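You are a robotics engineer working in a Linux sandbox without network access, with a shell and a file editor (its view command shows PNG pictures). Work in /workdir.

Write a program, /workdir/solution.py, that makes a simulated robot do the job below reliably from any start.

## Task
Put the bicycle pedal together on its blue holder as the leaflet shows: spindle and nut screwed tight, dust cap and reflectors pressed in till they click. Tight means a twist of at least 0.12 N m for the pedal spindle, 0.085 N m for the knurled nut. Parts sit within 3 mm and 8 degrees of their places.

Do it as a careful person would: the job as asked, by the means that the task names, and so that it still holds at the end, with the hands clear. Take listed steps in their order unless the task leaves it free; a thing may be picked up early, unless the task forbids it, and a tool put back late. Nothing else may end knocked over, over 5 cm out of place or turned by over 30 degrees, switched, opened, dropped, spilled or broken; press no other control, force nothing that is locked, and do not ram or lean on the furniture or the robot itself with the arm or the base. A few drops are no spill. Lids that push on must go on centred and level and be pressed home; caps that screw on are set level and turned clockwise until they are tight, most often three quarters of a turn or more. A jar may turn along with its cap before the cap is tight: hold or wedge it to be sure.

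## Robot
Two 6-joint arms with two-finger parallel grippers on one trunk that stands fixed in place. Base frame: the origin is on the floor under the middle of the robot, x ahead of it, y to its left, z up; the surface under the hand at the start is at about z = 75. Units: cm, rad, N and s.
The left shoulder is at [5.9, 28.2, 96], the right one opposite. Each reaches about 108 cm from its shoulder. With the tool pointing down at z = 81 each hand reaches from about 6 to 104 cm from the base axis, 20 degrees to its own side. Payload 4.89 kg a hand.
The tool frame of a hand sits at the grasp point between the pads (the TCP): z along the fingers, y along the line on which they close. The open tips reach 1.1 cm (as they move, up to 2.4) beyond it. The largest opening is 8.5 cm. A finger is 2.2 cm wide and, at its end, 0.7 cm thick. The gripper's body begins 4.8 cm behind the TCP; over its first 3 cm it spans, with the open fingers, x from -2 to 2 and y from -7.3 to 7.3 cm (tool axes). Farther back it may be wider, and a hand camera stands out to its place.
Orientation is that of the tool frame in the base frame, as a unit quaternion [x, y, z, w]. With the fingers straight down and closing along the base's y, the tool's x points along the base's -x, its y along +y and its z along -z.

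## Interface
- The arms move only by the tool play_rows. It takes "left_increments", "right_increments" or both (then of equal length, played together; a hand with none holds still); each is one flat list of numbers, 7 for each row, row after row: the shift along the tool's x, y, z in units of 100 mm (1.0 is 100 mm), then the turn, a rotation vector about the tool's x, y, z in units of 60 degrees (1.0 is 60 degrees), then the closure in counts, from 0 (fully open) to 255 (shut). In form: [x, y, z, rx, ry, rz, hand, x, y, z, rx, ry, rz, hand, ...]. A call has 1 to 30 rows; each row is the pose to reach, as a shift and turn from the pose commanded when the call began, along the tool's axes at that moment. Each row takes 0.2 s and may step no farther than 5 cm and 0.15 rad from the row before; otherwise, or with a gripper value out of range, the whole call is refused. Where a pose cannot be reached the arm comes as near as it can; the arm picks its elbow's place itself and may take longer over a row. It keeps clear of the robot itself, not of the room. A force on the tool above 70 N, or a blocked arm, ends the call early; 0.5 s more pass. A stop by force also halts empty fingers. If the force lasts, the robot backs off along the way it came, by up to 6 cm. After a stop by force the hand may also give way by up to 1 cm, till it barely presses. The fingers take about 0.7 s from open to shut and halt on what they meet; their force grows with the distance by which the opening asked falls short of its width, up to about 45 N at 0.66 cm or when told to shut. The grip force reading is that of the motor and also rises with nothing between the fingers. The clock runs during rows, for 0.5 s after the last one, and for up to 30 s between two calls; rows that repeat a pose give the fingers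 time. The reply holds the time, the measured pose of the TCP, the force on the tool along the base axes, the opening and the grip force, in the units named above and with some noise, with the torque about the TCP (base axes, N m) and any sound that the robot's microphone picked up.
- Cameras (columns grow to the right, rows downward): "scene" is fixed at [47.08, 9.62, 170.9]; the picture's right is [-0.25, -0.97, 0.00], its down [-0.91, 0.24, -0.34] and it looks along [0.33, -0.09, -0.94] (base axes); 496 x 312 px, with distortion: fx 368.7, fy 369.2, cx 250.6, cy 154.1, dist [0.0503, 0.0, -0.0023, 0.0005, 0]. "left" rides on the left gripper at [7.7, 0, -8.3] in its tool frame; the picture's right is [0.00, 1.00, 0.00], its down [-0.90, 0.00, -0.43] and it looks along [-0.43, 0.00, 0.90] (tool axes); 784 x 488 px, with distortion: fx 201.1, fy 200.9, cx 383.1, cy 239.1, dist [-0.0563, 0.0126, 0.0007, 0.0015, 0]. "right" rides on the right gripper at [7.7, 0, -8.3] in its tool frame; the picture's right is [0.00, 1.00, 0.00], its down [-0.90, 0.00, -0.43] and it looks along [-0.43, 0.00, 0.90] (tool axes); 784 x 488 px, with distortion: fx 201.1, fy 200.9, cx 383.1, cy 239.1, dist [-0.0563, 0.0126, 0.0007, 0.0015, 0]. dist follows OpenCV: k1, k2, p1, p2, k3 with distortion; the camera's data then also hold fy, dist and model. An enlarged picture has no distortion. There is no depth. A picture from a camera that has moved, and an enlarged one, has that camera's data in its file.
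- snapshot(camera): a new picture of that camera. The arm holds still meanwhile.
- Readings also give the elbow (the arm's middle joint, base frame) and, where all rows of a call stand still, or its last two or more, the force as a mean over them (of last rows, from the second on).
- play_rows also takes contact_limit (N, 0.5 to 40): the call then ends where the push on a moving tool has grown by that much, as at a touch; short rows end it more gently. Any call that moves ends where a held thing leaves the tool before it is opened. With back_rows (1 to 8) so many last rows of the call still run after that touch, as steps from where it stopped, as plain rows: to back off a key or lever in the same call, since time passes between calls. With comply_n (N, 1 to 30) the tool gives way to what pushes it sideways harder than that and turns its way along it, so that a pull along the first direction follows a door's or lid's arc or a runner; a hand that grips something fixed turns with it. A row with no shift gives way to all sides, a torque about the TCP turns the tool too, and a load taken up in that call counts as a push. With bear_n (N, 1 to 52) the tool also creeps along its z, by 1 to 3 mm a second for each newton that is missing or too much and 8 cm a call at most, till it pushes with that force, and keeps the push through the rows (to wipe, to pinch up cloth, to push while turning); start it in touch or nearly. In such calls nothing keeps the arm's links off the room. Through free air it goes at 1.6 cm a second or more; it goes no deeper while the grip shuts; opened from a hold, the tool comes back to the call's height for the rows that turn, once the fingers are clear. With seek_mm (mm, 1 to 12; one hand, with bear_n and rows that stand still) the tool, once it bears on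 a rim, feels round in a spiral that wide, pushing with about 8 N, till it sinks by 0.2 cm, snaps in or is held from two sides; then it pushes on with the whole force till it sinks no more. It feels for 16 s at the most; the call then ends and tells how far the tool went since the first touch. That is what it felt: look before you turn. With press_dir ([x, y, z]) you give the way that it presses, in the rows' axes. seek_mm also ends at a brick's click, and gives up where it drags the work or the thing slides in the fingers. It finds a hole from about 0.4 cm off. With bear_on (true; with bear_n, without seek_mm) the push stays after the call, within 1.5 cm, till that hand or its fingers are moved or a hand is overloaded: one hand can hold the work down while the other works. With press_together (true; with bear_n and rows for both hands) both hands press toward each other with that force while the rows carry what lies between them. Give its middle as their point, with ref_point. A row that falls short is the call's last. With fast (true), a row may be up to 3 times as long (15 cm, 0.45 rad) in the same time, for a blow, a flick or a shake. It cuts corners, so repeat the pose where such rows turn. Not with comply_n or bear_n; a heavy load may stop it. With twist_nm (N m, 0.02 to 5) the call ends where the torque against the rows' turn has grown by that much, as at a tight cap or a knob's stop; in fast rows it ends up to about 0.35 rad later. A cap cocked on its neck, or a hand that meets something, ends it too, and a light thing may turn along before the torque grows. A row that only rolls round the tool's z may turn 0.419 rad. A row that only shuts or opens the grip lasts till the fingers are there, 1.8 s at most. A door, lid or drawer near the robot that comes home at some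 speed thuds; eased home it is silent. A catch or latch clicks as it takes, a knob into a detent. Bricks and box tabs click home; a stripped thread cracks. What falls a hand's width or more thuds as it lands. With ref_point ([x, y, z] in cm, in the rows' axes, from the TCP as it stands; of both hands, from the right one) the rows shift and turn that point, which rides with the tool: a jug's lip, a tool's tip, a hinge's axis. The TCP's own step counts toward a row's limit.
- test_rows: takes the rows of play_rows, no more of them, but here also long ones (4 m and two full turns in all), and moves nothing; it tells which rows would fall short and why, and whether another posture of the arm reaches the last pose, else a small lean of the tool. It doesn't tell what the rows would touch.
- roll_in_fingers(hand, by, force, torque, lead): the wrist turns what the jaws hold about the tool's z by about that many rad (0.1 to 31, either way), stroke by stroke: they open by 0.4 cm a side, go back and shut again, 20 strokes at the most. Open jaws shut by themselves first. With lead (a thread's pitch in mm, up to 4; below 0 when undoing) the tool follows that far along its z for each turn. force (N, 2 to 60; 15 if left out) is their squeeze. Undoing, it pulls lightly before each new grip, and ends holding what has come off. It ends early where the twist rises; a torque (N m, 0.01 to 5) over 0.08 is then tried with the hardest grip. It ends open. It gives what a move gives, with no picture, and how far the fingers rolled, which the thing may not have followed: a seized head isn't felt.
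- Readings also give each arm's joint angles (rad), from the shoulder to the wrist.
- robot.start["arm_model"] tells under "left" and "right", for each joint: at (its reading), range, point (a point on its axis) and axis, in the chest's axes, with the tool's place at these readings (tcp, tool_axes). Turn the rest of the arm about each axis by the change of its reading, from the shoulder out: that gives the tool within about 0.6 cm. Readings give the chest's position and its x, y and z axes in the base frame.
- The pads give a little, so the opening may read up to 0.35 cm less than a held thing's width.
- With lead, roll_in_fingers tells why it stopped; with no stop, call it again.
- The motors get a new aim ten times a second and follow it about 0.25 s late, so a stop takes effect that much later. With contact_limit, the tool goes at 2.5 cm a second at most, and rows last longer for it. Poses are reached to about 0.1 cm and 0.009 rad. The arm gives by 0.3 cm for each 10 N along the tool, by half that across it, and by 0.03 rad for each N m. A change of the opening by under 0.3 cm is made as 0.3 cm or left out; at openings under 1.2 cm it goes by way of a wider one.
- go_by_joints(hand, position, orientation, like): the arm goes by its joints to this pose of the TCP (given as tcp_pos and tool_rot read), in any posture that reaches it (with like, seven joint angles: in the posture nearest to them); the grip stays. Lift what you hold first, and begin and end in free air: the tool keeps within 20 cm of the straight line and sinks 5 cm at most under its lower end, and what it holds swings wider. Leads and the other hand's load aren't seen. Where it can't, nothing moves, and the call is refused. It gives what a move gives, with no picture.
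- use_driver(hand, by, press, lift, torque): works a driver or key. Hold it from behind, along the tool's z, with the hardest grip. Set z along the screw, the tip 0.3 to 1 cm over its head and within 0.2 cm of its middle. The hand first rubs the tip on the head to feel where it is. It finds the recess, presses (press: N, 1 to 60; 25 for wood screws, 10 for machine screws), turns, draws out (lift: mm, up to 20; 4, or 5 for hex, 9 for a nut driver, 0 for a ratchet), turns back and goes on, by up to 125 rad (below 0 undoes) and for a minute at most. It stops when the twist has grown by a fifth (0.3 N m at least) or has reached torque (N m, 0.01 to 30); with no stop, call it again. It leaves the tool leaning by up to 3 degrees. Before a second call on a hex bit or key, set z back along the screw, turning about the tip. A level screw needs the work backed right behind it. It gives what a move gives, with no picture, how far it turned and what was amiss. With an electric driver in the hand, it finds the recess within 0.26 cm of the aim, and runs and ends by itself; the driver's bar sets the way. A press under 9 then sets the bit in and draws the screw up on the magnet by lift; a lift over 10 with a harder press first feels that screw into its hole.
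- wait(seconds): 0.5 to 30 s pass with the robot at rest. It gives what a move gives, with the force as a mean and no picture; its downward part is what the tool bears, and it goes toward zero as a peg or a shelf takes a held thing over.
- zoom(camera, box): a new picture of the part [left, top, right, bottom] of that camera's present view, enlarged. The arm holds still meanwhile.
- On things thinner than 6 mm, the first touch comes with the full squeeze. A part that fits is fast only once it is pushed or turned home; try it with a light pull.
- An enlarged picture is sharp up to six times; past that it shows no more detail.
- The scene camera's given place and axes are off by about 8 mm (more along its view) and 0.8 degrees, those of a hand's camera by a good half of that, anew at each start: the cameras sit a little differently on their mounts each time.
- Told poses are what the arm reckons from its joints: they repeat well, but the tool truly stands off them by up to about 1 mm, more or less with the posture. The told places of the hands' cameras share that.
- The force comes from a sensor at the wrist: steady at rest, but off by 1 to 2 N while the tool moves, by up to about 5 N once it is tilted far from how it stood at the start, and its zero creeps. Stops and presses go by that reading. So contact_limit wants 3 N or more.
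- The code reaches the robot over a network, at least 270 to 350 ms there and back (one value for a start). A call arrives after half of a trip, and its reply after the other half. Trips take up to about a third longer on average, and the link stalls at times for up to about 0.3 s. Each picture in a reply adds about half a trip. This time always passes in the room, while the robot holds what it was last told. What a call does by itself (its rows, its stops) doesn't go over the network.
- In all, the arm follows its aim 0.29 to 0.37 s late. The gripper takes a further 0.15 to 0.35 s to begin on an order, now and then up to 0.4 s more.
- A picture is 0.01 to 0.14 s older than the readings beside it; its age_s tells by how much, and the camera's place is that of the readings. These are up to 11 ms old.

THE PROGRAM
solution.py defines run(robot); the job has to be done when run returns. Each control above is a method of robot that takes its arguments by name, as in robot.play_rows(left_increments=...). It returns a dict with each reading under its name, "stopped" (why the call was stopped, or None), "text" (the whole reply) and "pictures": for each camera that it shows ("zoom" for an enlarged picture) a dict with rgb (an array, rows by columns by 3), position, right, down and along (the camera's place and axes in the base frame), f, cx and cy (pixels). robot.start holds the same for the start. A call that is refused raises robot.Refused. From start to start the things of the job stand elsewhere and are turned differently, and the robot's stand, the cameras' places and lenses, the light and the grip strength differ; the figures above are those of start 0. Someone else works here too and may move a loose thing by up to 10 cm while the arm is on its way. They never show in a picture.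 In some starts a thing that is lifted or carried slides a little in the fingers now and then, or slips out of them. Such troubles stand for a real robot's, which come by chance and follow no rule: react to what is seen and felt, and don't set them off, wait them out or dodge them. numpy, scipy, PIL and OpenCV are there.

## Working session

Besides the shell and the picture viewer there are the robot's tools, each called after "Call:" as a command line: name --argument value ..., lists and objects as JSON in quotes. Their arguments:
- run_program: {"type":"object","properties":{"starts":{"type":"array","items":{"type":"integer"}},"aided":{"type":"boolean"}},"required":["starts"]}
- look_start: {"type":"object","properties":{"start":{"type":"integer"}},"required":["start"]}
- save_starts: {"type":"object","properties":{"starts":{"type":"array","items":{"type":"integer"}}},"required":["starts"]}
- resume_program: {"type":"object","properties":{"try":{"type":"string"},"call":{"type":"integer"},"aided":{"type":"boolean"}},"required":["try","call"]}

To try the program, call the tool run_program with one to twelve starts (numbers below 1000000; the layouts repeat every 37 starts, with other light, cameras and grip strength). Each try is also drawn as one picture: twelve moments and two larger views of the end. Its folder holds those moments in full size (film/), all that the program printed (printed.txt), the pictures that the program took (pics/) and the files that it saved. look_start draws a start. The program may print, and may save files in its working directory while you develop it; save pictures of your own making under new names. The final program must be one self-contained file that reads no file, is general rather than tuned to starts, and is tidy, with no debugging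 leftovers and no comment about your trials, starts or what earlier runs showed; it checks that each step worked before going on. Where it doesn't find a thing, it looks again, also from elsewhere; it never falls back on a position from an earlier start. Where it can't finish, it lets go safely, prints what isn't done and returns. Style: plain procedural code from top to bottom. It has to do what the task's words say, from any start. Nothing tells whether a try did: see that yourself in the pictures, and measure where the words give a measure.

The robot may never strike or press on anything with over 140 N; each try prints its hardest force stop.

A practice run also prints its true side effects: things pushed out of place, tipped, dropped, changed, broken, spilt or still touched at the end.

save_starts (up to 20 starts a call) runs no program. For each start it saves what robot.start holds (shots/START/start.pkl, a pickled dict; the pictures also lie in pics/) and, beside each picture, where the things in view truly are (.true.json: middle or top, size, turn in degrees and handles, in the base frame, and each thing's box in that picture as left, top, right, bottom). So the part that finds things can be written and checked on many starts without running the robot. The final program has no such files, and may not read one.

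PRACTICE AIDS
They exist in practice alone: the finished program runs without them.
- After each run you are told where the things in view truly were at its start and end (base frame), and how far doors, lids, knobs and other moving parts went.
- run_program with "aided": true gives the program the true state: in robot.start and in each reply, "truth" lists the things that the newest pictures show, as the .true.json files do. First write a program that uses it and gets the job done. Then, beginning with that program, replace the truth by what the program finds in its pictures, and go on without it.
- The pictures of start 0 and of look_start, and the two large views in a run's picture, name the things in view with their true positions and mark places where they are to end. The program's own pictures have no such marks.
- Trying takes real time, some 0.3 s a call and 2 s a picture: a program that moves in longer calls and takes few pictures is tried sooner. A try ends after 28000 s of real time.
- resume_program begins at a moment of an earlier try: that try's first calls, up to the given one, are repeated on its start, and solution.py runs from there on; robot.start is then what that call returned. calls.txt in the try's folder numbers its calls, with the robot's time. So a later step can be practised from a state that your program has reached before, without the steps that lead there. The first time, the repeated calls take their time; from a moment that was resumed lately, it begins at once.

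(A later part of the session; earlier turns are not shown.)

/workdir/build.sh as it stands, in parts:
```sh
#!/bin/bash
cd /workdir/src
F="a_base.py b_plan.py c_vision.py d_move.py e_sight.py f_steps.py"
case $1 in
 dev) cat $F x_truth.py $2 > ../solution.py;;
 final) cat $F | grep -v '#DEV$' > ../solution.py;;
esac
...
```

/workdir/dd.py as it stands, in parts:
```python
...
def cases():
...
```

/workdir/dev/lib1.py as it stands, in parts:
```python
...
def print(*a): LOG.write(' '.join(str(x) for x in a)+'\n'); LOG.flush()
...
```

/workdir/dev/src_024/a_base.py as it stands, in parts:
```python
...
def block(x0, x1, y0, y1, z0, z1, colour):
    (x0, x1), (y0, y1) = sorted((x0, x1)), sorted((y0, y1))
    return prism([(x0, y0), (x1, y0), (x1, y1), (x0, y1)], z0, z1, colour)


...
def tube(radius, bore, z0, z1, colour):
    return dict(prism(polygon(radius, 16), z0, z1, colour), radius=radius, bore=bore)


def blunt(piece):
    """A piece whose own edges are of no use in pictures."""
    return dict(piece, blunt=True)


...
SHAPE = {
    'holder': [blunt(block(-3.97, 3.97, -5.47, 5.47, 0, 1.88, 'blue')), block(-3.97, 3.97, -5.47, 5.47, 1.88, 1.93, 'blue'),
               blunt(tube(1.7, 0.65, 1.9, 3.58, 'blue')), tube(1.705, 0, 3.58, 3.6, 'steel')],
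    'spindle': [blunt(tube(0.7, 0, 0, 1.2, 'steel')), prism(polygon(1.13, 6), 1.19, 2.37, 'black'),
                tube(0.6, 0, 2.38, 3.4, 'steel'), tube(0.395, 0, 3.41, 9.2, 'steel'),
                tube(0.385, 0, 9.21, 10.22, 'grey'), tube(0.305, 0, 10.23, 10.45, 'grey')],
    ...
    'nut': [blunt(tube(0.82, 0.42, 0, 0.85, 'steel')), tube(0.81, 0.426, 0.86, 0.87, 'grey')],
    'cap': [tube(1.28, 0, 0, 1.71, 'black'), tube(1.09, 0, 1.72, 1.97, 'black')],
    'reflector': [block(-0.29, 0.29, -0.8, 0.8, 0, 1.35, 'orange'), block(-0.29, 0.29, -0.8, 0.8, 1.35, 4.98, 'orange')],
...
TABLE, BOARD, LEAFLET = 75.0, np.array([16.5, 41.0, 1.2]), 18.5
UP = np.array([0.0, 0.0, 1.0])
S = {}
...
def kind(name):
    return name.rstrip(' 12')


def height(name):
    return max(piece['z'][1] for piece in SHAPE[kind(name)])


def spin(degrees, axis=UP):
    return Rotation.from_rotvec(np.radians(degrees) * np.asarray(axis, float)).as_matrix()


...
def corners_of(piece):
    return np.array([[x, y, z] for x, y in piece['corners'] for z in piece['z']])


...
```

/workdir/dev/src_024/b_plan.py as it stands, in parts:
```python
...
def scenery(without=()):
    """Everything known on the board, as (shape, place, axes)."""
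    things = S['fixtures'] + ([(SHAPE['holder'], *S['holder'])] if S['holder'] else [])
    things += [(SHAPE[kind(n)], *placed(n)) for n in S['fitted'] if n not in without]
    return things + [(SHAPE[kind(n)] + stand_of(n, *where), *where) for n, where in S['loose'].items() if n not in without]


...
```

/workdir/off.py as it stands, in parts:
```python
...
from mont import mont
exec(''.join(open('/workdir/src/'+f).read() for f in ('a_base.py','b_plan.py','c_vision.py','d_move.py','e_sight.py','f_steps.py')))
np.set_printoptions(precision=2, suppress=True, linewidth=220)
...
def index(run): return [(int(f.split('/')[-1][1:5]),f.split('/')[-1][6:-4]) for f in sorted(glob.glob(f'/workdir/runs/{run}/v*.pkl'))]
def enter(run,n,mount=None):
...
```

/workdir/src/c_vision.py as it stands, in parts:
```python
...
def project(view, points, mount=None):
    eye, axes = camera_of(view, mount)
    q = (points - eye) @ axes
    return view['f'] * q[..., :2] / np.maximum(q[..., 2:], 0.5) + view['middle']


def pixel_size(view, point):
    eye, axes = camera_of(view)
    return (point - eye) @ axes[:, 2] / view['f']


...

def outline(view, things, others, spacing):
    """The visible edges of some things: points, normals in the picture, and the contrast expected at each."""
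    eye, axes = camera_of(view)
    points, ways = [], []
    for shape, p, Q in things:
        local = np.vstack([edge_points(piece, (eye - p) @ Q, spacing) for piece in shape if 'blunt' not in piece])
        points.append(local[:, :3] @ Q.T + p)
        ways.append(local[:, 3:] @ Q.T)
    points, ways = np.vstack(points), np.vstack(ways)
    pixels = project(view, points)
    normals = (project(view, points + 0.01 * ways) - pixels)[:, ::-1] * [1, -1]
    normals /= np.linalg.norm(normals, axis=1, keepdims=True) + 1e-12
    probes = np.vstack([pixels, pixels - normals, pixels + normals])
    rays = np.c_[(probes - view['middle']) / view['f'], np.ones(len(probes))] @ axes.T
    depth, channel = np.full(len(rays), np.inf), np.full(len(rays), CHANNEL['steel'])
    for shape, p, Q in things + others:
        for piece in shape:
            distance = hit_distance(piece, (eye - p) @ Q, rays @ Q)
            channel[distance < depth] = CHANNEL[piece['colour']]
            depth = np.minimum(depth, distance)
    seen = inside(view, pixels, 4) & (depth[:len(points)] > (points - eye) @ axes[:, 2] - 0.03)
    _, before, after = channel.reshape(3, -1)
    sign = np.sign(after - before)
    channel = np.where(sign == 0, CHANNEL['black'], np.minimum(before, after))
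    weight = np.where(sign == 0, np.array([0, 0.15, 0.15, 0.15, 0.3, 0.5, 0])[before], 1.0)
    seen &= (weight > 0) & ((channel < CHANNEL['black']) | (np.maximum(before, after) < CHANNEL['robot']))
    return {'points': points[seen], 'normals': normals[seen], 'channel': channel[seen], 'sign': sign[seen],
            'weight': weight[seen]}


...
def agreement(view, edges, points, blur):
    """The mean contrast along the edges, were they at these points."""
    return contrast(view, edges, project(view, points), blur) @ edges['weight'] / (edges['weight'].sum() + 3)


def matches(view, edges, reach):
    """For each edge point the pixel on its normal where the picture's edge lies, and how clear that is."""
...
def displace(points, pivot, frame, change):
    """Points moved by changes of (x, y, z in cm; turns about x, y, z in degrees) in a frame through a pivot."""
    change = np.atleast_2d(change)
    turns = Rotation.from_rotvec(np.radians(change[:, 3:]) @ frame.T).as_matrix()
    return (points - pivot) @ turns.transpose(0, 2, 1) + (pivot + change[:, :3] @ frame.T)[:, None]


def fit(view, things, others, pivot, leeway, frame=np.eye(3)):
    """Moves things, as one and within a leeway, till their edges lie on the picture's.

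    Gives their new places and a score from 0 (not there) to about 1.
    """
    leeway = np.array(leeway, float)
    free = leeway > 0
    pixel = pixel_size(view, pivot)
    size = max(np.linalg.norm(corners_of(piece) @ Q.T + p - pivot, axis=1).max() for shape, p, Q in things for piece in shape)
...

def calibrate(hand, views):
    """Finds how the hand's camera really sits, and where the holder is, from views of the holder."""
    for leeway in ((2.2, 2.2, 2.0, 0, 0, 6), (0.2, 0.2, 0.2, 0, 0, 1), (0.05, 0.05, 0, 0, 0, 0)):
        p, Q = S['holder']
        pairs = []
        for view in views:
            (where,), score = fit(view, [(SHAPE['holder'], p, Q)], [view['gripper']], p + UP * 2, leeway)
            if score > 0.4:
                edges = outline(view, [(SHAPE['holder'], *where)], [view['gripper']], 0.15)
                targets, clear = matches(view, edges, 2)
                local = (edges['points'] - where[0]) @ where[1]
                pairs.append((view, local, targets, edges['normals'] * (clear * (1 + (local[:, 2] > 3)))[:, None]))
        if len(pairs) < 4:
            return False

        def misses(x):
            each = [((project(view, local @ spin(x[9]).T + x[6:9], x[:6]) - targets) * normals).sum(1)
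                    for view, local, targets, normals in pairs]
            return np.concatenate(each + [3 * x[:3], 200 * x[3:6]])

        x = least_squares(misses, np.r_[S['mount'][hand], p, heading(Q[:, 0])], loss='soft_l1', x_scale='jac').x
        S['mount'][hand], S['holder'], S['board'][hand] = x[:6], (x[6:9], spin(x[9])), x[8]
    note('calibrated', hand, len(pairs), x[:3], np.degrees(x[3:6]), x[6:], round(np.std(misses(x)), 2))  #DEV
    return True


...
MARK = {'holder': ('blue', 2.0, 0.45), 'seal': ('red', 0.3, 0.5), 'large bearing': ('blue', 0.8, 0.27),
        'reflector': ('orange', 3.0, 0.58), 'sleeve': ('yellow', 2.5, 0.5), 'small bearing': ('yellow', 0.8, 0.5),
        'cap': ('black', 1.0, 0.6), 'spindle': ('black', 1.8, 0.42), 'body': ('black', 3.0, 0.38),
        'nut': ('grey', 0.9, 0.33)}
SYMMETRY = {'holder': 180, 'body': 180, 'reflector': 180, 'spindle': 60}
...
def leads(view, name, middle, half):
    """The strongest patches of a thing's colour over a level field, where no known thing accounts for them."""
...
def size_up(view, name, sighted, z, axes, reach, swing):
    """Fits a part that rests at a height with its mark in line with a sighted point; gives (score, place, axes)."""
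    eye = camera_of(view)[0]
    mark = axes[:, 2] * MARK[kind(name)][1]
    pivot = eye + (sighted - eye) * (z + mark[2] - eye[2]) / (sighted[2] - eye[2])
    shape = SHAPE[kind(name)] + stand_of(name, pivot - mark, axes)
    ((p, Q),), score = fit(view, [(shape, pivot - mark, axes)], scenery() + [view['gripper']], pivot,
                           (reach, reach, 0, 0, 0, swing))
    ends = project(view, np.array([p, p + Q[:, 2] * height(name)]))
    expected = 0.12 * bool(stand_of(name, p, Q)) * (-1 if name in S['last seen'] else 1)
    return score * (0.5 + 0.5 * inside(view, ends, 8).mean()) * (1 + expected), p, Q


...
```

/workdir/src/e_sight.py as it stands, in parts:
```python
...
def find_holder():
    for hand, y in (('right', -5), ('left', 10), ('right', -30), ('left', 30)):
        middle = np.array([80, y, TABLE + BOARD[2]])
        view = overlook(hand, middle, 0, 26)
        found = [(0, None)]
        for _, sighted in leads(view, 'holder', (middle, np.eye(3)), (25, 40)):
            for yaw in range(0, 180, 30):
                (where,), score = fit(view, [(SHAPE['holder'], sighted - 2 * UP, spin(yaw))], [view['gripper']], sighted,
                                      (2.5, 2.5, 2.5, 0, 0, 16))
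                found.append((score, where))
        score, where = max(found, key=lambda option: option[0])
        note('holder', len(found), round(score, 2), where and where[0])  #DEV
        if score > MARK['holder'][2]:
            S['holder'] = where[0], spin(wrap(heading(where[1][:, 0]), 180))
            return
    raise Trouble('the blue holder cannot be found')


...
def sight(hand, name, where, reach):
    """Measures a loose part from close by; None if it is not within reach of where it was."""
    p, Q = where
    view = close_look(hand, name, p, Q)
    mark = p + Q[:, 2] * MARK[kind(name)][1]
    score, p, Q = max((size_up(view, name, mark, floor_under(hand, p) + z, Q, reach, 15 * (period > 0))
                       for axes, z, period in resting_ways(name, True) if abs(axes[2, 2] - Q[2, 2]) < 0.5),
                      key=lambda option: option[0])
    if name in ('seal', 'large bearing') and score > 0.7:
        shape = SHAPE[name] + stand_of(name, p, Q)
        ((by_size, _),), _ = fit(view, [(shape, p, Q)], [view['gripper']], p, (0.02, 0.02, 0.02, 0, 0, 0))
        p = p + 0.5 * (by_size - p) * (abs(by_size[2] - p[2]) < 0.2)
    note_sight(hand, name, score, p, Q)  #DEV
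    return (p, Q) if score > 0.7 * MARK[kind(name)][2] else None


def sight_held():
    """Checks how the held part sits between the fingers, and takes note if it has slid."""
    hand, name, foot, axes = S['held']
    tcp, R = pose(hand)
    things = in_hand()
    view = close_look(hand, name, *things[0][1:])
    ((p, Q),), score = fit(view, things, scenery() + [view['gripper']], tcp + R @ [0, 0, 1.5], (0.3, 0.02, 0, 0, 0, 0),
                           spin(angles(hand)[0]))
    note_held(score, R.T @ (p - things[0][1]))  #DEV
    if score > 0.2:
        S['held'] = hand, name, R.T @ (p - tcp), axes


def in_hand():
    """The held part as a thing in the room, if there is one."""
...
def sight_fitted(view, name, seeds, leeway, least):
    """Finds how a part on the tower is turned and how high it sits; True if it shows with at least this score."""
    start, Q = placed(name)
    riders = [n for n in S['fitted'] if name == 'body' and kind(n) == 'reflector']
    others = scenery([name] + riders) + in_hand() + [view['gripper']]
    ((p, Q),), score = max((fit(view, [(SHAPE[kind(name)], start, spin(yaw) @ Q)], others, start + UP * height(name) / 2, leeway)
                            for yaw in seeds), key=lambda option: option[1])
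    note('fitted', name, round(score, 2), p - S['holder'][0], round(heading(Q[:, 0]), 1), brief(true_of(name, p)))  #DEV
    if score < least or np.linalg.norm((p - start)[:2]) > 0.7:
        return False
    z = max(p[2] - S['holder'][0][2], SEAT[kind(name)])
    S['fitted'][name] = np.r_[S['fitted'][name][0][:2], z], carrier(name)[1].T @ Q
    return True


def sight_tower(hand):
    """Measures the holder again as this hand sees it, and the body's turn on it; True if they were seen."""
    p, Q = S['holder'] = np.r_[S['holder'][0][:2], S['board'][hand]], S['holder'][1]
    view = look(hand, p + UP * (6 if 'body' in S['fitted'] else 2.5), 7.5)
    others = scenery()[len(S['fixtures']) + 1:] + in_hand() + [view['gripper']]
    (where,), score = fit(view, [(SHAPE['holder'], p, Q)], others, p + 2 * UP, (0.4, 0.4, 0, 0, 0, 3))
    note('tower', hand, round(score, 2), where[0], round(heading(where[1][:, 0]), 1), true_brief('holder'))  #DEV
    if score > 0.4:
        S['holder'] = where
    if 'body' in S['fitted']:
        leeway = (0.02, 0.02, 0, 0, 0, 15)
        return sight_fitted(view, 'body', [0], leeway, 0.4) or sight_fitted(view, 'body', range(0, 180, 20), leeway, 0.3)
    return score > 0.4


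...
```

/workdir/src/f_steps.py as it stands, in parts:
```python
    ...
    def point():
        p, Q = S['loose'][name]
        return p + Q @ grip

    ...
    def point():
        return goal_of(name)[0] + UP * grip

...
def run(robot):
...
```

View /workdir/pics/m.png

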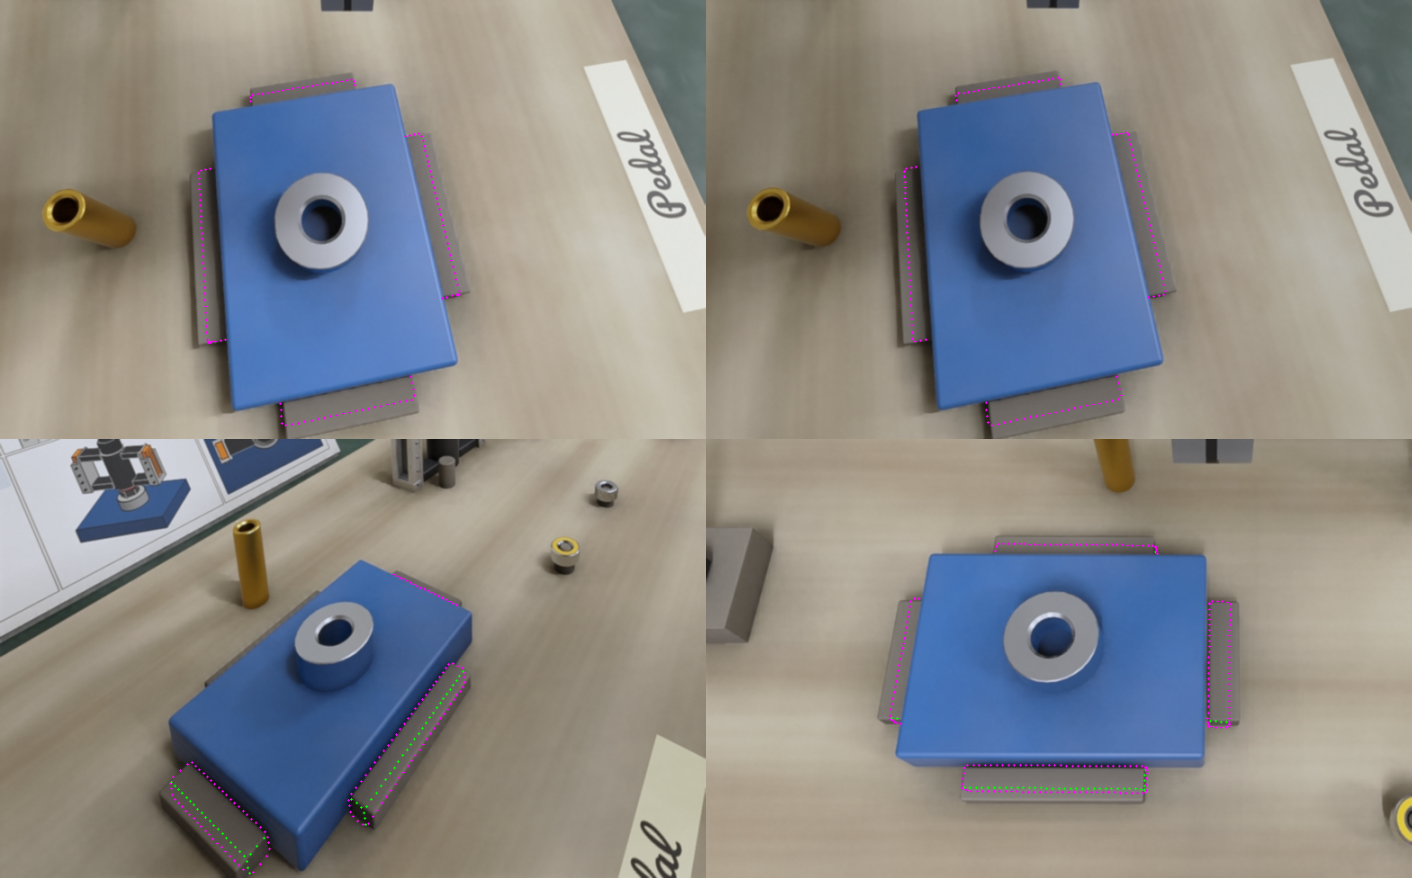

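```bash
cd /workdir/src; python3 - <<'EOF'
def sub(f,a,b,n=1):
    s=open(f).read(); assert a in s,(f,a); open(f,'w').write(s.replace(a,b) if n==0 else s.replace(a,b,n))
sub('a_base.py',"""               blunt(tube(1.7, 0.65, 1.9, 3.58, 'blue')), tube(1.705, 0, 3.58, 3.6, 'steel')],""",
"""               blunt(tube(1.7, 0.65, 1.9, 3.58, 'blue')), tube(1.705, 0, 3.58, 3.6, 'steel'),
               blunt(block(-5.25, 5.25, -3.3, 3.3, 0, 0.9, 'steel')), blunt(block(-2.4, 2.4, -6.75, 6.75, 0, 0.9, 'steel'))],""")
sub('c_vision.py',"    for shape, p, Q in things + others:\n","    for shape, p, Q in things + others + [view['gripper']]:\n")
s=open('c_vision.py').read()
a=s.index('def fit('); b=s.index('def calibrate(')
s=s[:a]+'''def fit(views, things, others, pivot, leeway, frame=np.eye(3)):
    """Moves things, as one and within a leeway, till their edges lie on those in the pictures.

    Gives their new places and a score from 0 (not there) to about 1.
    """
    leeway = np.array(leeway, float)
    free = leeway > 0
    pixel = np.mean([pixel_size(view, pivot) for view in views])
    size = max(np.linalg.norm(corners_of(piece) @ Q.T + p - pivot, axis=1).max() for shape, p, Q in things for piece in shape)
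    unit = np.r_[np.full(3, pixel), np.full(3, np.degrees(pixel / size))]

    def apply(change):
        origin_and_axes = [displace(np.vstack([p, p + Q.T]), pivot, frame, change)[0] for _, p, Q in things]
        return [(thing[0], rows[0], (rows[1:] - rows[0]).T) for thing, rows in zip(things, origin_and_axes)]

    def outlines(spacing):
        each = [(view, outline(view, things, others, spacing)) for view in views]
        return [(view, edges) for view, edges in each if len(edges['points']) >= 12]

    span = leeway / unit
    while span.max() > 3:
        blur = 2.0
        while np.prod(2 * np.ceil(span / (1.5 * blur)) + 1) > 4000:
            blur *= 1.2
        ticks = [np.linspace(-s, s, 2 * int(np.ceil(s / (1.5 * blur))) + 1) for s in span]
        changes = np.stack(np.meshgrid(*ticks), -1).reshape(-1, 6) * unit
        scores = sum(agreement(view, edges, displace(edges['points'], pivot, frame, changes), blur)
                     for view, edges in outlines(max(0.04 * size, 6 * pixel))) / len(views)
        best = changes[np.argmax(scores - 0.01 * ((changes[:, free] / leeway[free]) ** 2).sum(1))]
        things, pivot = apply(best), pivot + frame @ best[:3]
        span = np.minimum(span, 2.5 * blur) * (blur > 2)
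    for reach in (4, 3, 2):
        rows = [np.zeros((0, 2 + free.sum()))]
        for view, edges in outlines(max(0.015 * size, 4 * pixel)):
            targets, clear = matches(view, edges, reach)
            moved_to = project(view, displace(edges['points'], pivot, frame, np.vstack([np.zeros(6), np.diag(unit)[free]])))
            rows.append(np.c_[clear, ((targets - moved_to[0]) * edges['normals']).sum(1),
                              ((moved_to[1:] - moved_to[0]) * edges['normals']).sum(2).T])
        rows = np.vstack(rows)
        clear, misses, slopes = rows[:, 0], rows[:, 1], rows[:, 2:]
        amounts = np.zeros(free.sum())
        for _ in range(5):
            weights = clear / (1 + ((misses - slopes @ amounts) / (0.4 * reach)) ** 2)
            amounts = np.linalg.solve(slopes.T * weights @ slopes + 0.1 * np.eye(free.sum()), slopes.T * weights @ misses)
        change = amounts @ np.diag(unit)[free]
        things, pivot = apply(change), pivot + frame @ change[:3]
    scores = [agreement(view, edges, edges['points'], max(1, 0.03 / pixel))
              for view, edges in outlines(max(0.015 * size, 4 * pixel))]
    return [thing[1:] for thing in things], sum(scores) / max(len(scores), 0.67 * len(views))


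'''+s[b:]
s=s.replace("fit(view, [(SHAPE['holder'], p, Q)], [view['gripper']], p + UP * 2, leeway)","fit([view], [(SHAPE['holder'], p, Q)], [], p + UP * 2, leeway)")
s=s.replace("outline(view, [(SHAPE['holder'], *where)], [view['gripper']], 0.15)","outline(view, [(SHAPE['holder'], *where)], [], 0.15)")
s=s.replace("""fit(view, [(shape, pivot - mark, axes)], scenery() + [view['gripper']], pivot,
                           (reach, reach, 0, 0, 0, swing))""","""fit([view], [(shape, pivot - mark, axes)], scenery(), pivot, (reach, reach, 0, 0, 0, swing))""")
open('c_vision.py','w').write(s)
sub('e_sight.py',"""fit(view, [(SHAPE['holder'], sighted - 2 * UP, spin(yaw))], [view['gripper']], sighted,
                                      (2.5""","""fit([view], [(SHAPE['holder'], sighted - 2 * UP, spin(yaw))], [], sighted,
                                      (2.5""")
sub('e_sight.py',"fit(view, [(shape, p, Q)], [view['gripper']], p,","fit([view], [(shape, p, Q)], [], p,")
sub('e_sight.py',"fit(view, things, scenery() + [view['gripper']], tcp","fit([view], things, scenery(), tcp")
sub('e_sight.py',"in_hand() + [view['gripper']]","in_hand()",0)
sub('e_sight.py',"fit(view, [(SHAPE[kind(name)], start","fit([view], [(SHAPE[kind(name)], start")
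sub('e_sight.py',"fit(view, [(SHAPE['holder'], p, Q)], others","fit([view], [(SHAPE['holder'], p, Q)], others")
EOF
grep -n "fit(view" *.py
cd /workdir; cat > ex1.py <<'EOF'
from dd import *
import multiprocessing as mp
TWO_ENDED=('spindle','body','cap')
def lies(name):
    k=kind(name); period=SYMMETRY.get(k,0)
    ways=[spin(yaw)@spin(180*flip,(1,0,0)) for yaw in range(0,max(period,1),30) for flip in range(1+(k in('body','cap')))]
    for lean in (30,60,90,120,150)[:{'spindle':3,'body':5,'cap':5}.get(k,3)]:
        for yaw in range(0,180 if lean==90 and k not in TWO_ENDED else 360,60 if lean in(30,150) and height(name)<3 else 30):
            ways+=[spin(yaw)@spin(lean,(0,1,0))@spin(roll) for roll in ({0:[0],60:[0],180:[0,90]}[period])]
    return ways
def make_out(views,name,point,floor):
    shape=SHAPE[kind(name)]; mark=MARK[kind(name)][1]
    others=[t for t in scenery() if np.linalg.norm((t[1]-point)[:2])<16]
    reach=2.0 if height(name)>4 else 1.2
    found=[]
    for Q in lies(name):
        z=floor+0.5-min((corners_of(piece)@Q[2]).min() for piece in shape)
        pivot=np.r_[point[:2],z+mark*Q[2,2]]
        (where,),score=fit(views,[(shape,pivot-mark*Q[:,2],Q)],others,pivot,(reach,reach,0.7,0,0,16*(abs(Q[2,2])<0.9 or kind(name) in SYMMETRY)))
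        found.append((score,*where))
    first=found
    for count,sh,sw in ((6,0.4,16),(2,0.2,8)):
        best=sorted(found,key=lambda o:-o[0])[:count]; found=[]
        for _,p,Q in best:
            (where,),score=fit(views,[(shape,p,Q)],others,p+Q[:,2]*height(name)/2,(sh,sh,sh,sw,sw,sw*(kind(name) in SYMMETRY)),Q)
            found.append((score,*where))
        found+=best
    return max(found,key=lambda o:o[0]),max(o[0] for o in first)
def one(c):
    ds=[enter(c['run'],k) for k in c['near']]; views=[d['view'] for d in ds]
    S['fixtures']=S['fixtures'][1:] if S['fixtures'] and height_of(S['fixtures'][0])>13 else S['fixtures']
    t=c['t']; rng=np.random.default_rng(c['far']); name=c['name']
    ctr=np.array(t['centre']); p,Q=S['holder']
    floor=76.2+1.9*(np.abs((ctr-p)@Q)[:2]<[4,5.5]).all()
    pt=ctr+rng.normal(0,0.4,3)
    if name=='spindle':
        pt=max(leads(views[0],name,S['holder'],BOARD),key=lambda l:l[0]*(np.linalg.norm((l[1]-ctr)[:2])<5),default=(0,pt))[1]
    t0=time.time(); (score,p,Q),s1=make_out(views,name,pt,floor)
    e=p+Q[:,2]*height(name)/2-ctr; tilt=np.degrees(np.arccos(Q[2,2]))
    dt=min(abs(tilt-t['tilt']),abs(180-tilt-t['tilt']) if kind(name) not in TWO_ENDED else 999)
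    print(c['run'][9:],f"{name:14s} s1 {s1:.2f} {score:.2f}",e,f"tilt {tilt:.1f}/{t['tilt']} {time.time()-t0:.0f}s",'BAD' if np.linalg.norm(e)>0.35 or dt>6 else '',flush=True)
    return c,score,p,Q
def height_of(t): return max(pc['z'][1] for pc in t[0])
if __name__=='__main__':
    C=sorted(cases(),key=lambda c:c['name'])
    if len(sys.argv)>1: C=[c for c in C if any(a in c['run'][9:]+':'+c['name'] for a in sys.argv[1:])]
    with mp.Pool(2) as P: R=P.map(one,C,1)
    pickle.dump(R,open('ex1.pkl','wb'))
EOF
OMP_NUM_THREADS=1 timeout 560 python3 ex1.py 37: 50:
```

```text
c_vision.py:192:def fit(views, things, others, pivot, leeway, frame=np.eye(3)):
```

```bash
cd /workdir; cat > t13.py <<'EOF'
from ex1 import *
import cProfile,pstats
C=cases(); print(len(C),flush=True)
c=next(c for c in C if c['name']=='seal')
cProfile.run('one(c)','prof'); pstats.Stats('prof').sort_stats('cumtime').print_stats(12)
EOF
OMP_NUM_THREADS=1 timeout 200 python3 t13.py 2>&1 | tail -25 | cut -c1-150
```

```text
84
37 seal           s1 0.69 0.85 [0.03 0.06 0.17] tilt 24.2/24 8s 
Thu Dec 31 17:22:28 2026    prof

         1125590 function calls (1125495 primitive calls) in 8.634 seconds

   Ordered by: cumulative time
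   List reduced from 337 to 12 due to restriction <12>

   ncalls  tottime  percall  cumtime  percall filename:lineno(function)
        1    0.000    0.000    8.634    8.634 {built-in method builtins.exec}
        1    0.003    0.003    8.634    8.634 <string>:1(<module>)
        1    0.000    0.000    8.631    8.631 /workdir/ex1.py:29(one)
        1    0.001    0.001    8.411    8.411 /workdir/ex1.py:11(make_out)
       33    0.043    0.001    8.408    0.255 <string>:657(fit)
      173    0.003    0.000    5.437    0.031 {built-in method builtins.sum}
      560    0.024    0.000    5.434    0.010 <string>:683(<genexpr>)
      519    0.024    0.000    4.265    0.008 <string>:626(agreement)
      272    0.003    0.000    2.693    0.010 <string>:672(outlines)
      816    0.229    0.000    2.690    0.003 <string>:577(outline)
     2745    2.266    0.001    2.303    0.001 <string>:510(project)
    23664    0.672    0.000    2.065    0.000 <string>:534(hit_distance)
```

```bash
cd /workdir; python3 - <<'EOF'
s=open('ex1.py').read()
a=s.index("if __name__=='__main__':")
s=s[:a]+'''if __name__=='__main__':
    cv2.setNumThreads(1)
    k=int(sys.argv[1]); C=sorted(cases(),key=lambda c:c['name'])
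    if len(sys.argv)>2: C=[c for c in C if any(a in c['run'][9:]+':'+c['name'] for a in sys.argv[2:])]
    pickle.dump([one(c) for c in C[k::2]],open(f'ex1_{k}.pkl','wb'))
'''
open('ex1.py','w').write(s)
open('par.sh','w').write('''#!/bin/bash
export OMP_NUM_THREADS=1 OPENBLAS_NUM_THREADS=1
f=$1; shift
python3 $f 0 "$@" > /tmp/o0.txt 2>&1 & python3 $f 1 "$@" > /tmp/o1.txt 2>&1; wait
cat /tmp/o0.txt /tmp/o1.txt | sort -s -k2,3 | sort -s -k2,2
''')
EOF
chmod +x par.sh; ./par.sh ex1.py
```

```text
Still running in the background as job /tmp/bash_jobs.1000/b8c163e45fff (pid 8801).
```

```bash
cat /tmp/o0.txt /tmp/o1.txt | sort -s -k2,2; top -bn1 | head -12
```

```text
top - 17:43:08 up 15:59,  0 users,  load average: 2.16, 2.08, 1.81
Tasks: 85 total, 3 running, 82 sleep, 0 d-sleep, 0 stopped, 0 zombie
%Cpu(s): 82.9 us, 17.1 sy,  0.0 ni,  0.0 id,  0.0 wa,  0.0 hi,  0.0 si,  0.0 st 
MiB Mem :   3984.7 total,   2613.0 free,   1375.6 used,    227.1 buff/cache     
MiB Swap:      0.0 total,      0.0 free,      0.0 used.   2609.2 avail Mem 

  PID USER      PR  NI    VIRT    RES    SHR S  %CPU  %MEM     TIME+ COMMAND
 8807 agent     20   0  813780 499348  54452 R 100.0  12.2  20:13.72 python3.13
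 8806 agent     20   0  824116 484128  54452 R  97.8  11.9  20:14.81 python3.13
    1 root      10 -10   66256  13884  10036 S   0.0   0.3   2:38.52 process_a+
    2 root      20   0       0      0      0 S   0.0   0.0   0:00.01 kthreadd
    3 root      20   0       0      0      0 S   0.0   0.0   0:00.00 pool_work+
```

```bash
kill -- -$(cat /tmp/bash_jobs.1000/b8c163e45fff/pid); cd /workdir; sed -i 's/span = np.minimum(span, 2.5 \* blur) \* (blur > 2)/span = np.minimum(span, min(2.5 * blur, 0.6 * span.max())) * (blur > 2)/' src/c_vision.py
python3 - <<'EOF'
s=open('/workdir/src/c_vision.py').read()
a='''    q = (points - eye) @ axes
    return view['f']'''
b='''    q = ((points - eye).reshape(-1, 3) @ axes).reshape(np.shape(points))
    return view['f']'''
assert a in s; open('/workdir/src/c_vision.py','w').write(s.replace(a,b))
EOF
timeout 570 ./par.sh ex1.py 37: 50:; cat /tmp/o?.txt | wc -l
```

```text
37 body           s1 0.26 0.42 [ 0.26 -0.02  0.22] tilt 99.8/99 318s 
50 body           s1 0.43 0.44 [ 0.07 -0.03  0.03] tilt 0.3/0 304s 
37 cap            s1 0.78 0.79 [-0.04  0.11  0.13] tilt 90.1/90 21s 
50 cap            s1 0.74 0.78 [ 0.01 -0.03 -0.4 ] tilt 177.3/0 17s BAD
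37 large bearing  s1 0.79 0.80 [0.02 0.01 0.11] tilt 0.7/0 9s 
50 large bearing  s1 0.84 0.89 [-0.04 -0.08 -0.  ] tilt 27.4/27 9s 
37 nut            s1 0.67 0.68 [0.1  0.1  0.08] tilt 2.2/0 7s 
50 nut            s1 0.46 0.57 [-1.47 -0.34 -0.56] tilt 107.2/35 6s BAD
37 reflector 1    s1 0.51 0.61 [0.08 0.11 0.06] tilt 89.5/90 36s 
50 reflector 1    s1 0.49 0.56 [ 0.03  0.01 -0.07] tilt 89.4/90 34s 
37 reflector 2    s1 0.55 0.58 [0.02 0.11 0.06] tilt 89.9/90 35s 
50 reflector 2    s1 0.50 0.50 [ 0.03 -0.07 -0.04] tilt 89.1/90 32s 
37 seal           s1 0.69 0.85 [0.03 0.06 0.17] tilt 24.2/24 7s 
50 seal           s1 0.83 0.84 [ 0.05 -0.03 -0.02] tilt 0.6/0 7s 
37 sleeve         s1 0.68 0.68 [-0.01  0.09 -0.01] tilt 90.0/90 9s 
50 sleeve         s1 0.59 0.60 [-0.11  0.   -0.01] tilt 0.3/0 9s 
37 small bearing  s1 0.91 0.91 [0.03 0.03 0.11] tilt 1.2/0 7s 
50 small bearing  s1 0.88 0.89 [-0.03 -0.04  0.03] tilt 1.3/0 6s 
37 spindle        s1 0.43 0.48 [-0.    0.04  0.03] tilt 94.7/94 17s 
50 spindle        s1 0.37 0.40 [-0.1  -0.    0.01] tilt 94.5/94 16s 
20
```

```bash
cd /workdir; python3 dd.py 43:cap 48:cap 41:cap 37:cap 50:cap 38:cap 48:body 37:body 43:body 45:body
```

```text
(no output)
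```

View /workdir/pics/m.png

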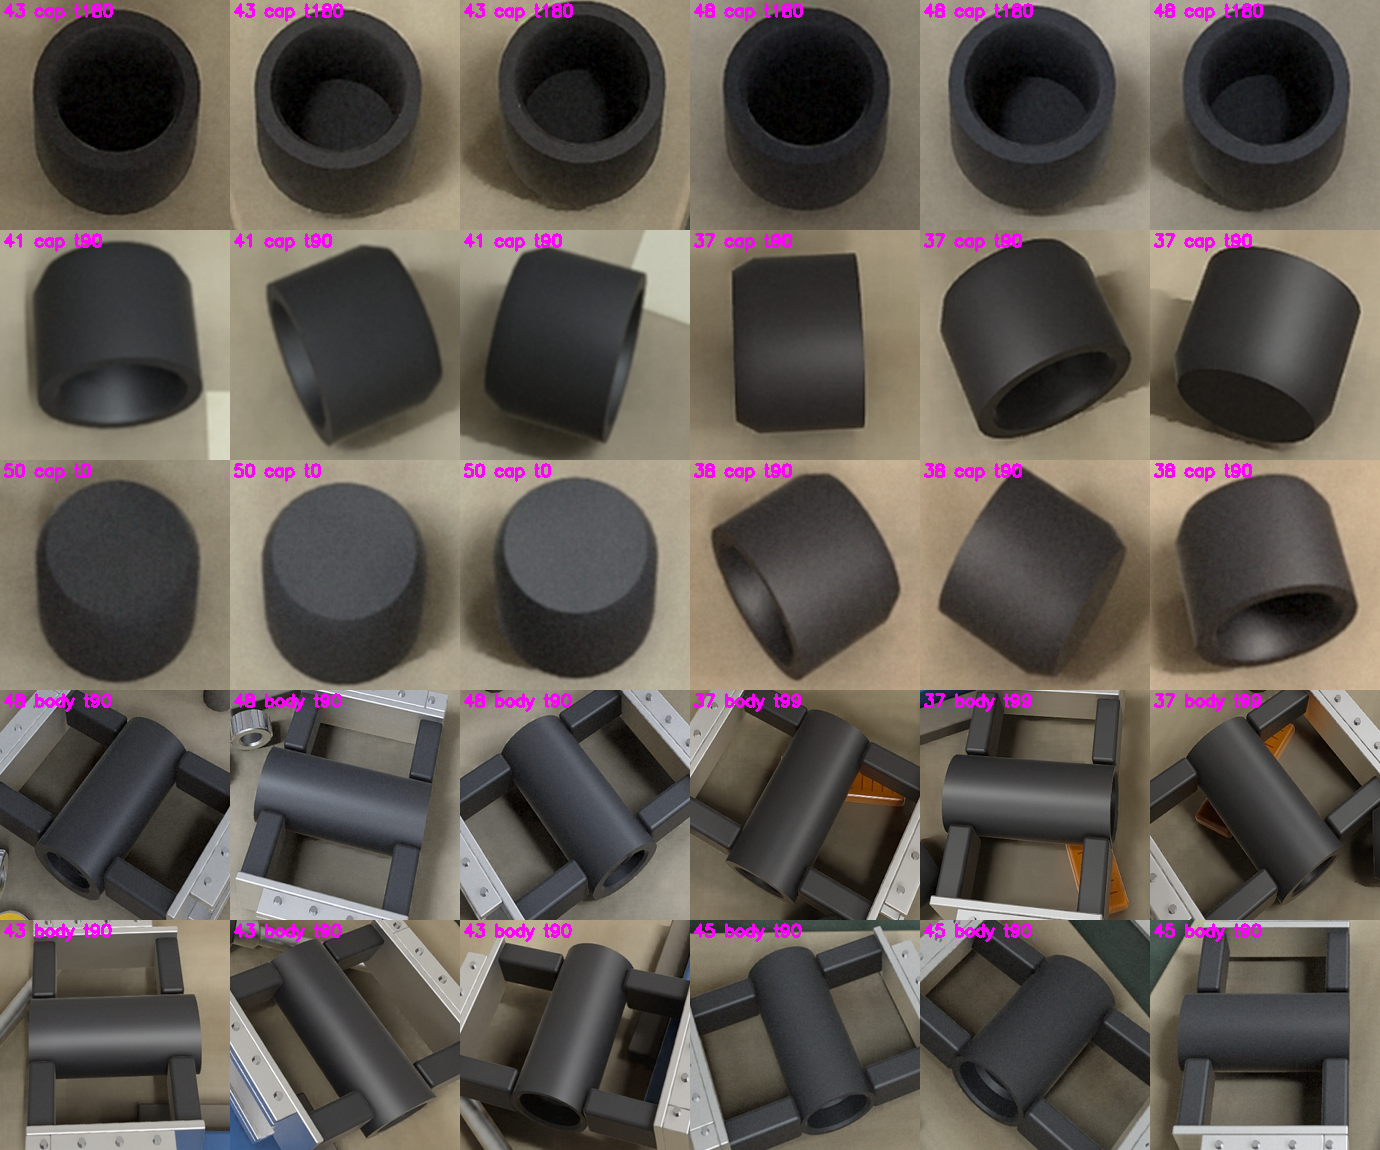

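```bash
cd /workdir/src; python3 - <<'EOF'
def sub(f,a,b,n=1):
    s=open(f).read(); assert a in s,(f,a); open(f,'w').write(s.replace(a,b) if n==0 else s.replace(a,b,n))
sub('a_base.py',"tube(1.28, 0, 0, 1.71, 'black')","tube(1.28, 1.02, 0, 1.71, 'black')")
sub('c_vision.py',"def outline(view, things, others, spacing):","def outline(view, things, others, spacing, most=3000):")
sub('c_vision.py',"""        points.append(local[:, :3] @ Q.T + p)
""","""        local = local[np.argsort(np.arange(len(local)) * 0.618034 % 1)[:most]]
        points.append(local[:, :3] @ Q.T + p)
""")
sub('c_vision.py',"def fit(views, things, others, pivot, leeway, frame=np.eye(3)):","def fit(views, things, others, pivot, leeway, frame=np.eye(3), most=3000):")
sub('c_vision.py',"outline(view, things, others, spacing)) for view in views]","outline(view, things, others, spacing, most)) for view in views]")
sub('c_vision.py',"""    size = max(np.linalg.norm(corners_of(piece) @ Q.T + p - pivot, axis=1).max() for shape, p, Q in things for piece in shape)
""","""    size = max(np.linalg.norm(hull(shape) @ Q.T + p - pivot, axis=1).max() for shape, p, Q in things)
""")
sub('a_base.py',"""    return np.array([[x, y, z] for x, y in piece['corners'] for z in piece['z']])
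""","""    return np.c_[np.repeat(piece['corners'], 2, axis=0), np.tile(piece['z'], len(piece['corners']))]


def hull(shape):
    return np.vstack([corners_of(piece) for piece in shape])
""")
EOF
cd /workdir; python3 - <<'EOF'
s=open('ex1.py').read()
a=s.index('def make_out'); b=s.index('def one(')
s=s[:a]+'''def make_out(views,name,point,floor):
    shape=SHAPE[kind(name)]; mark=MARK[kind(name)][1]
    others=[t for t in scenery() if np.linalg.norm((t[1]-point)[:2])<14]
    reach=2.0 if height(name)>4 else 1.2
    def rated(p,Q,score):
        gap=(hull(shape)@Q[2]).min()+p[2]-floor
        return score*(1-0.6*np.clip(-gap-0.15,0,1)-0.3*np.clip(gap-0.2,0,0.4)),p,Q
    def polish(p,Q,sh,sw,most):
        (where,),score=fit(views,[(shape,p,Q)],others,p+Q[:,2]*height(name)/2,(sh,sh,sh,sw,sw,sw*(kind(name) in SYMMETRY)),Q,most)
        return rated(*where,score)
    found=[]
    for Q in lies(name):
        z=floor+0.5-(hull(shape)@Q[2]).min()
        pivot=np.r_[point[:2],z+mark*Q[2,2]]
        (where,),score=fit(views,[(shape,pivot-mark*Q[:,2],Q)],others,pivot,(reach,reach,0.7,0,0,16*(abs(Q[2,2])<0.9 or kind(name) in SYMMETRY)),most=250)
        found.append(rated(*where,score))
    found.sort(key=lambda o:-o[0]); s1=found[0][0]
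    _,p,Q=max((polish(p,Q,0.4,16,400) for _,p,Q in found[:6]),key=lambda o:o[0])
    ends=[polish(p,Q,0.15,5,3000),polish(p+Q[:,2]*height(name),Q@spin(180,(1,0,0)),0.3,5,3000)]
    return max(ends,key=lambda o:o[0]),s1,min(o[0] for o in ends)
'''+s[b:]
s=s.replace("(score,p,Q),s1=make_out","(score,p,Q),s1,s2=make_out").replace('{score:.2f}",e','{score:.2f} other end {s2:.2f}",e')
open('ex1.py','w').write(s)
EOF
./par.sh ex1.py > /tmp/all.txt; cat /tmp/all.txt
```

```text
Still running in the background as job /tmp/bash_jobs.1000/0530b47518cc (pid 9199).
```

```bash
cd /workdir/runs; grep -H "SLID\|LOST" 02[1-4]_*/log.txt | cut -c1-170; cat /tmp/o?.txt | wc -l
```

```text
023_start4/log.txt:#186 t=399 held sleeve 0.72 [-0.03 -0.11  0.  ] free 0.75 [-0.33 -0.1   0.71] 5.4 true slide (([-0.12,  0.02,  0.3 ]), 1, (0.0)) SLID
023_start5/log.txt:#407 t=800 held reflector 1 0.73 [-0.03 -0.02  0.  ] free 0.75 [ 0.01 -0.03 -0.11] -0.9 true slide (([ 0.35, -0.01, -0.46]), 1, (0.0)) SLID
023_start5/log.txt:#433 t=839 held reflector 1 0.65 [ 0.06 -0.01 -0.  ] free 0.61 [-0.42 -0.02  0.88] -14.1 true slide (([ 0.45, -0.03, -0.46]), 0, (-0.2)) SLID
023_start5/log.txt:#459 t=878 held reflector 1 0.71 [-0.03  0.02  0.  ] free 0.73 [-0.41  0.02  0.73] -9.2 true slide (([ 0.3 , -0.01, -0.49]), 0, (0.3)) SLID
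023_start5/log.txt:#485 t=917 held reflector 1 0.70 [-0.01 -0.03 -0.  ] free 0.70 [-0.36 -0.03  0.66] -9.6 true slide (([ 0.38, -0.05, -0.43]), 0, (0.3)) SLID
023_start5/log.txt:#511 t=956 held reflector 1 0.70 [ 0.05 -0.   -0.  ] free 0.69 [-0.49 -0.    1.09] -12.6 true slide (([ 0.44, -0.04, -0.46]), 0, (0.0)) SLID
023_start5/log.txt:#537 t=995 held reflector 1 0.71 [0. 0. 0.] free 0.69 [-0.46  0.01  0.89] -11.4 true slide (([ 0.37, -0.04, -0.43]), 1, (-0.1)) SLID
023_start5/log.txt:#563 t=1033 held reflector 1 0.69 [-0.01  0.02 -0.  ] free 0.71 [-0.5   0.01  0.92] -15.4 true slide (([ 0.34, -0.04, -0.47]), 0, (-0.0)) SLID
023_start5/log.txt:#589 t=1072 held reflector 1 0.69 [-0.  0.  0.] free 0.63 [-0.53 -0.    1.02] -14.7 true slide (([ 0.36, -0.04, -0.5 ]), 0, (0.1)) SLID
023_start5/log.txt:#615 t=1111 held reflector 1 0.65 [ 0.03 -0.01  0.  ] free 0.65 [-0.45 -0.03  0.89] -15.5 true slide (([ 0.32, -0.03, -0.48]), 1, (-0.3)) SLID
023_start5/log.txt:#641 t=1150 held reflector 1 0.71 [ 0.   -0.02 -0.  ] free 0.72 [-0.37 -0.03  0.7 ] -10.4 true slide (([ 0.39, -0.03, -0.47]), 0, (-0.0)) SLID
023_start5/log.txt:#667 t=1188 held reflector 1 0.62 [ 0.   -0.02  0.  ] free 0.66 [-0.39 -0.04  0.71] -13.4 true slide (([ 0.37, -0.07, -0.53]), 1, (0.5)) SLID
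023_start9/log.txt:#51 t=120 held spindle 0.40 [-0.1   0.05  0.  ] free 0.45 [-0.3   0.02  0.41] -0.7 true slide (([ 0.2 , -0.06,  0.22]), 0, (27.2)) SLID
023_start9/log.txt:#133 t=299 held seal 0.55 [ 0.04 -0.01  0.  ] free 0.70 [-0.19  0.01  0.31] -0.7 true slide (([ 0.2 , -0.18,  0.19]), 0, (0.0)) SLID
023_start9/log.txt:#160 t=345 held large bearing 0.89 [-0.01  0.02 -0.  ] free 0.89 [-0.07  0.01  0.07] -0.2 true slide (([ 0.29, -0.13,  0.14]), 0, (-0.0)) SLID
023_start9/log.txt:#189 t=400 held sleeve 0.38 [0.01 0.06 0.  ] free 0.52 [-0.25  0.03  0.52] 3.0 true slide (([ 0.12, -0.21,  0.29]), 0, (0.0)) SLID
023_start9/log.txt:#234 t=488 held small bearing 0.92 [-0.01  0.04  0.  ] free 0.92 [-0.04  0.04  0.03] -0.2 true slide (([ 0.22, -0.07,  0.21]), 0, (-0.0)) SLID
024_start1/log.txt:#51 t=118 held spindle 0.44 [-0.03  0.08  0.  ] true slide (([-0.  ,  0.12, -0.19]), 0, (29.3)) SLID
024_start12/log.txt:#379 t=750 held reflector 1 0.72 [-0.01 -0.03  0.  ] true slide (([0.16, 0.01, 0.49]), 1, (-0.5)) SLID
024_start15/log.txt:#187 t=378 LOST sleeve
024_start15/log.txt:#608 t=1068 held reflector 2 0.70 [ 0.06  0.06 -0.03] true slide (([ 0.2 ,  0.11, -0.08]), 0, (-0.2)) SLID
024_start15/log.txt:#660 t=1144 held reflector 2 0.67 [-0.01  0.05  0.  ] true slide (([ 0.19,  0.04, -0.13]), 1, (-0.1)) SLID
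024_start17/log.txt:#381 t=760 LOST reflector 1
024_start7/log.txt:#170 t=341 held seal 0.48 [-0.26  0.06  0.12] true slide (([ 0.03,  0.03, -0.08]), 8, (-0.0)) SLID
024_start7/log.txt:#195 t=376 held seal 0.38 [-0.28 -0.03  0.13] true slide (([ 0.28, -0.04, -0.27]), 17, (-0.0)) SLID
024_start7/log.txt:#221 t=416 held seal 0.08 [ 0.38  0.03 -0.18] true slide (([ 0.58, -0.01, -0.56]), 79, (0.0)) SLID
024_start8/log.txt:#429 t=834 LOST reflector 2
52
```

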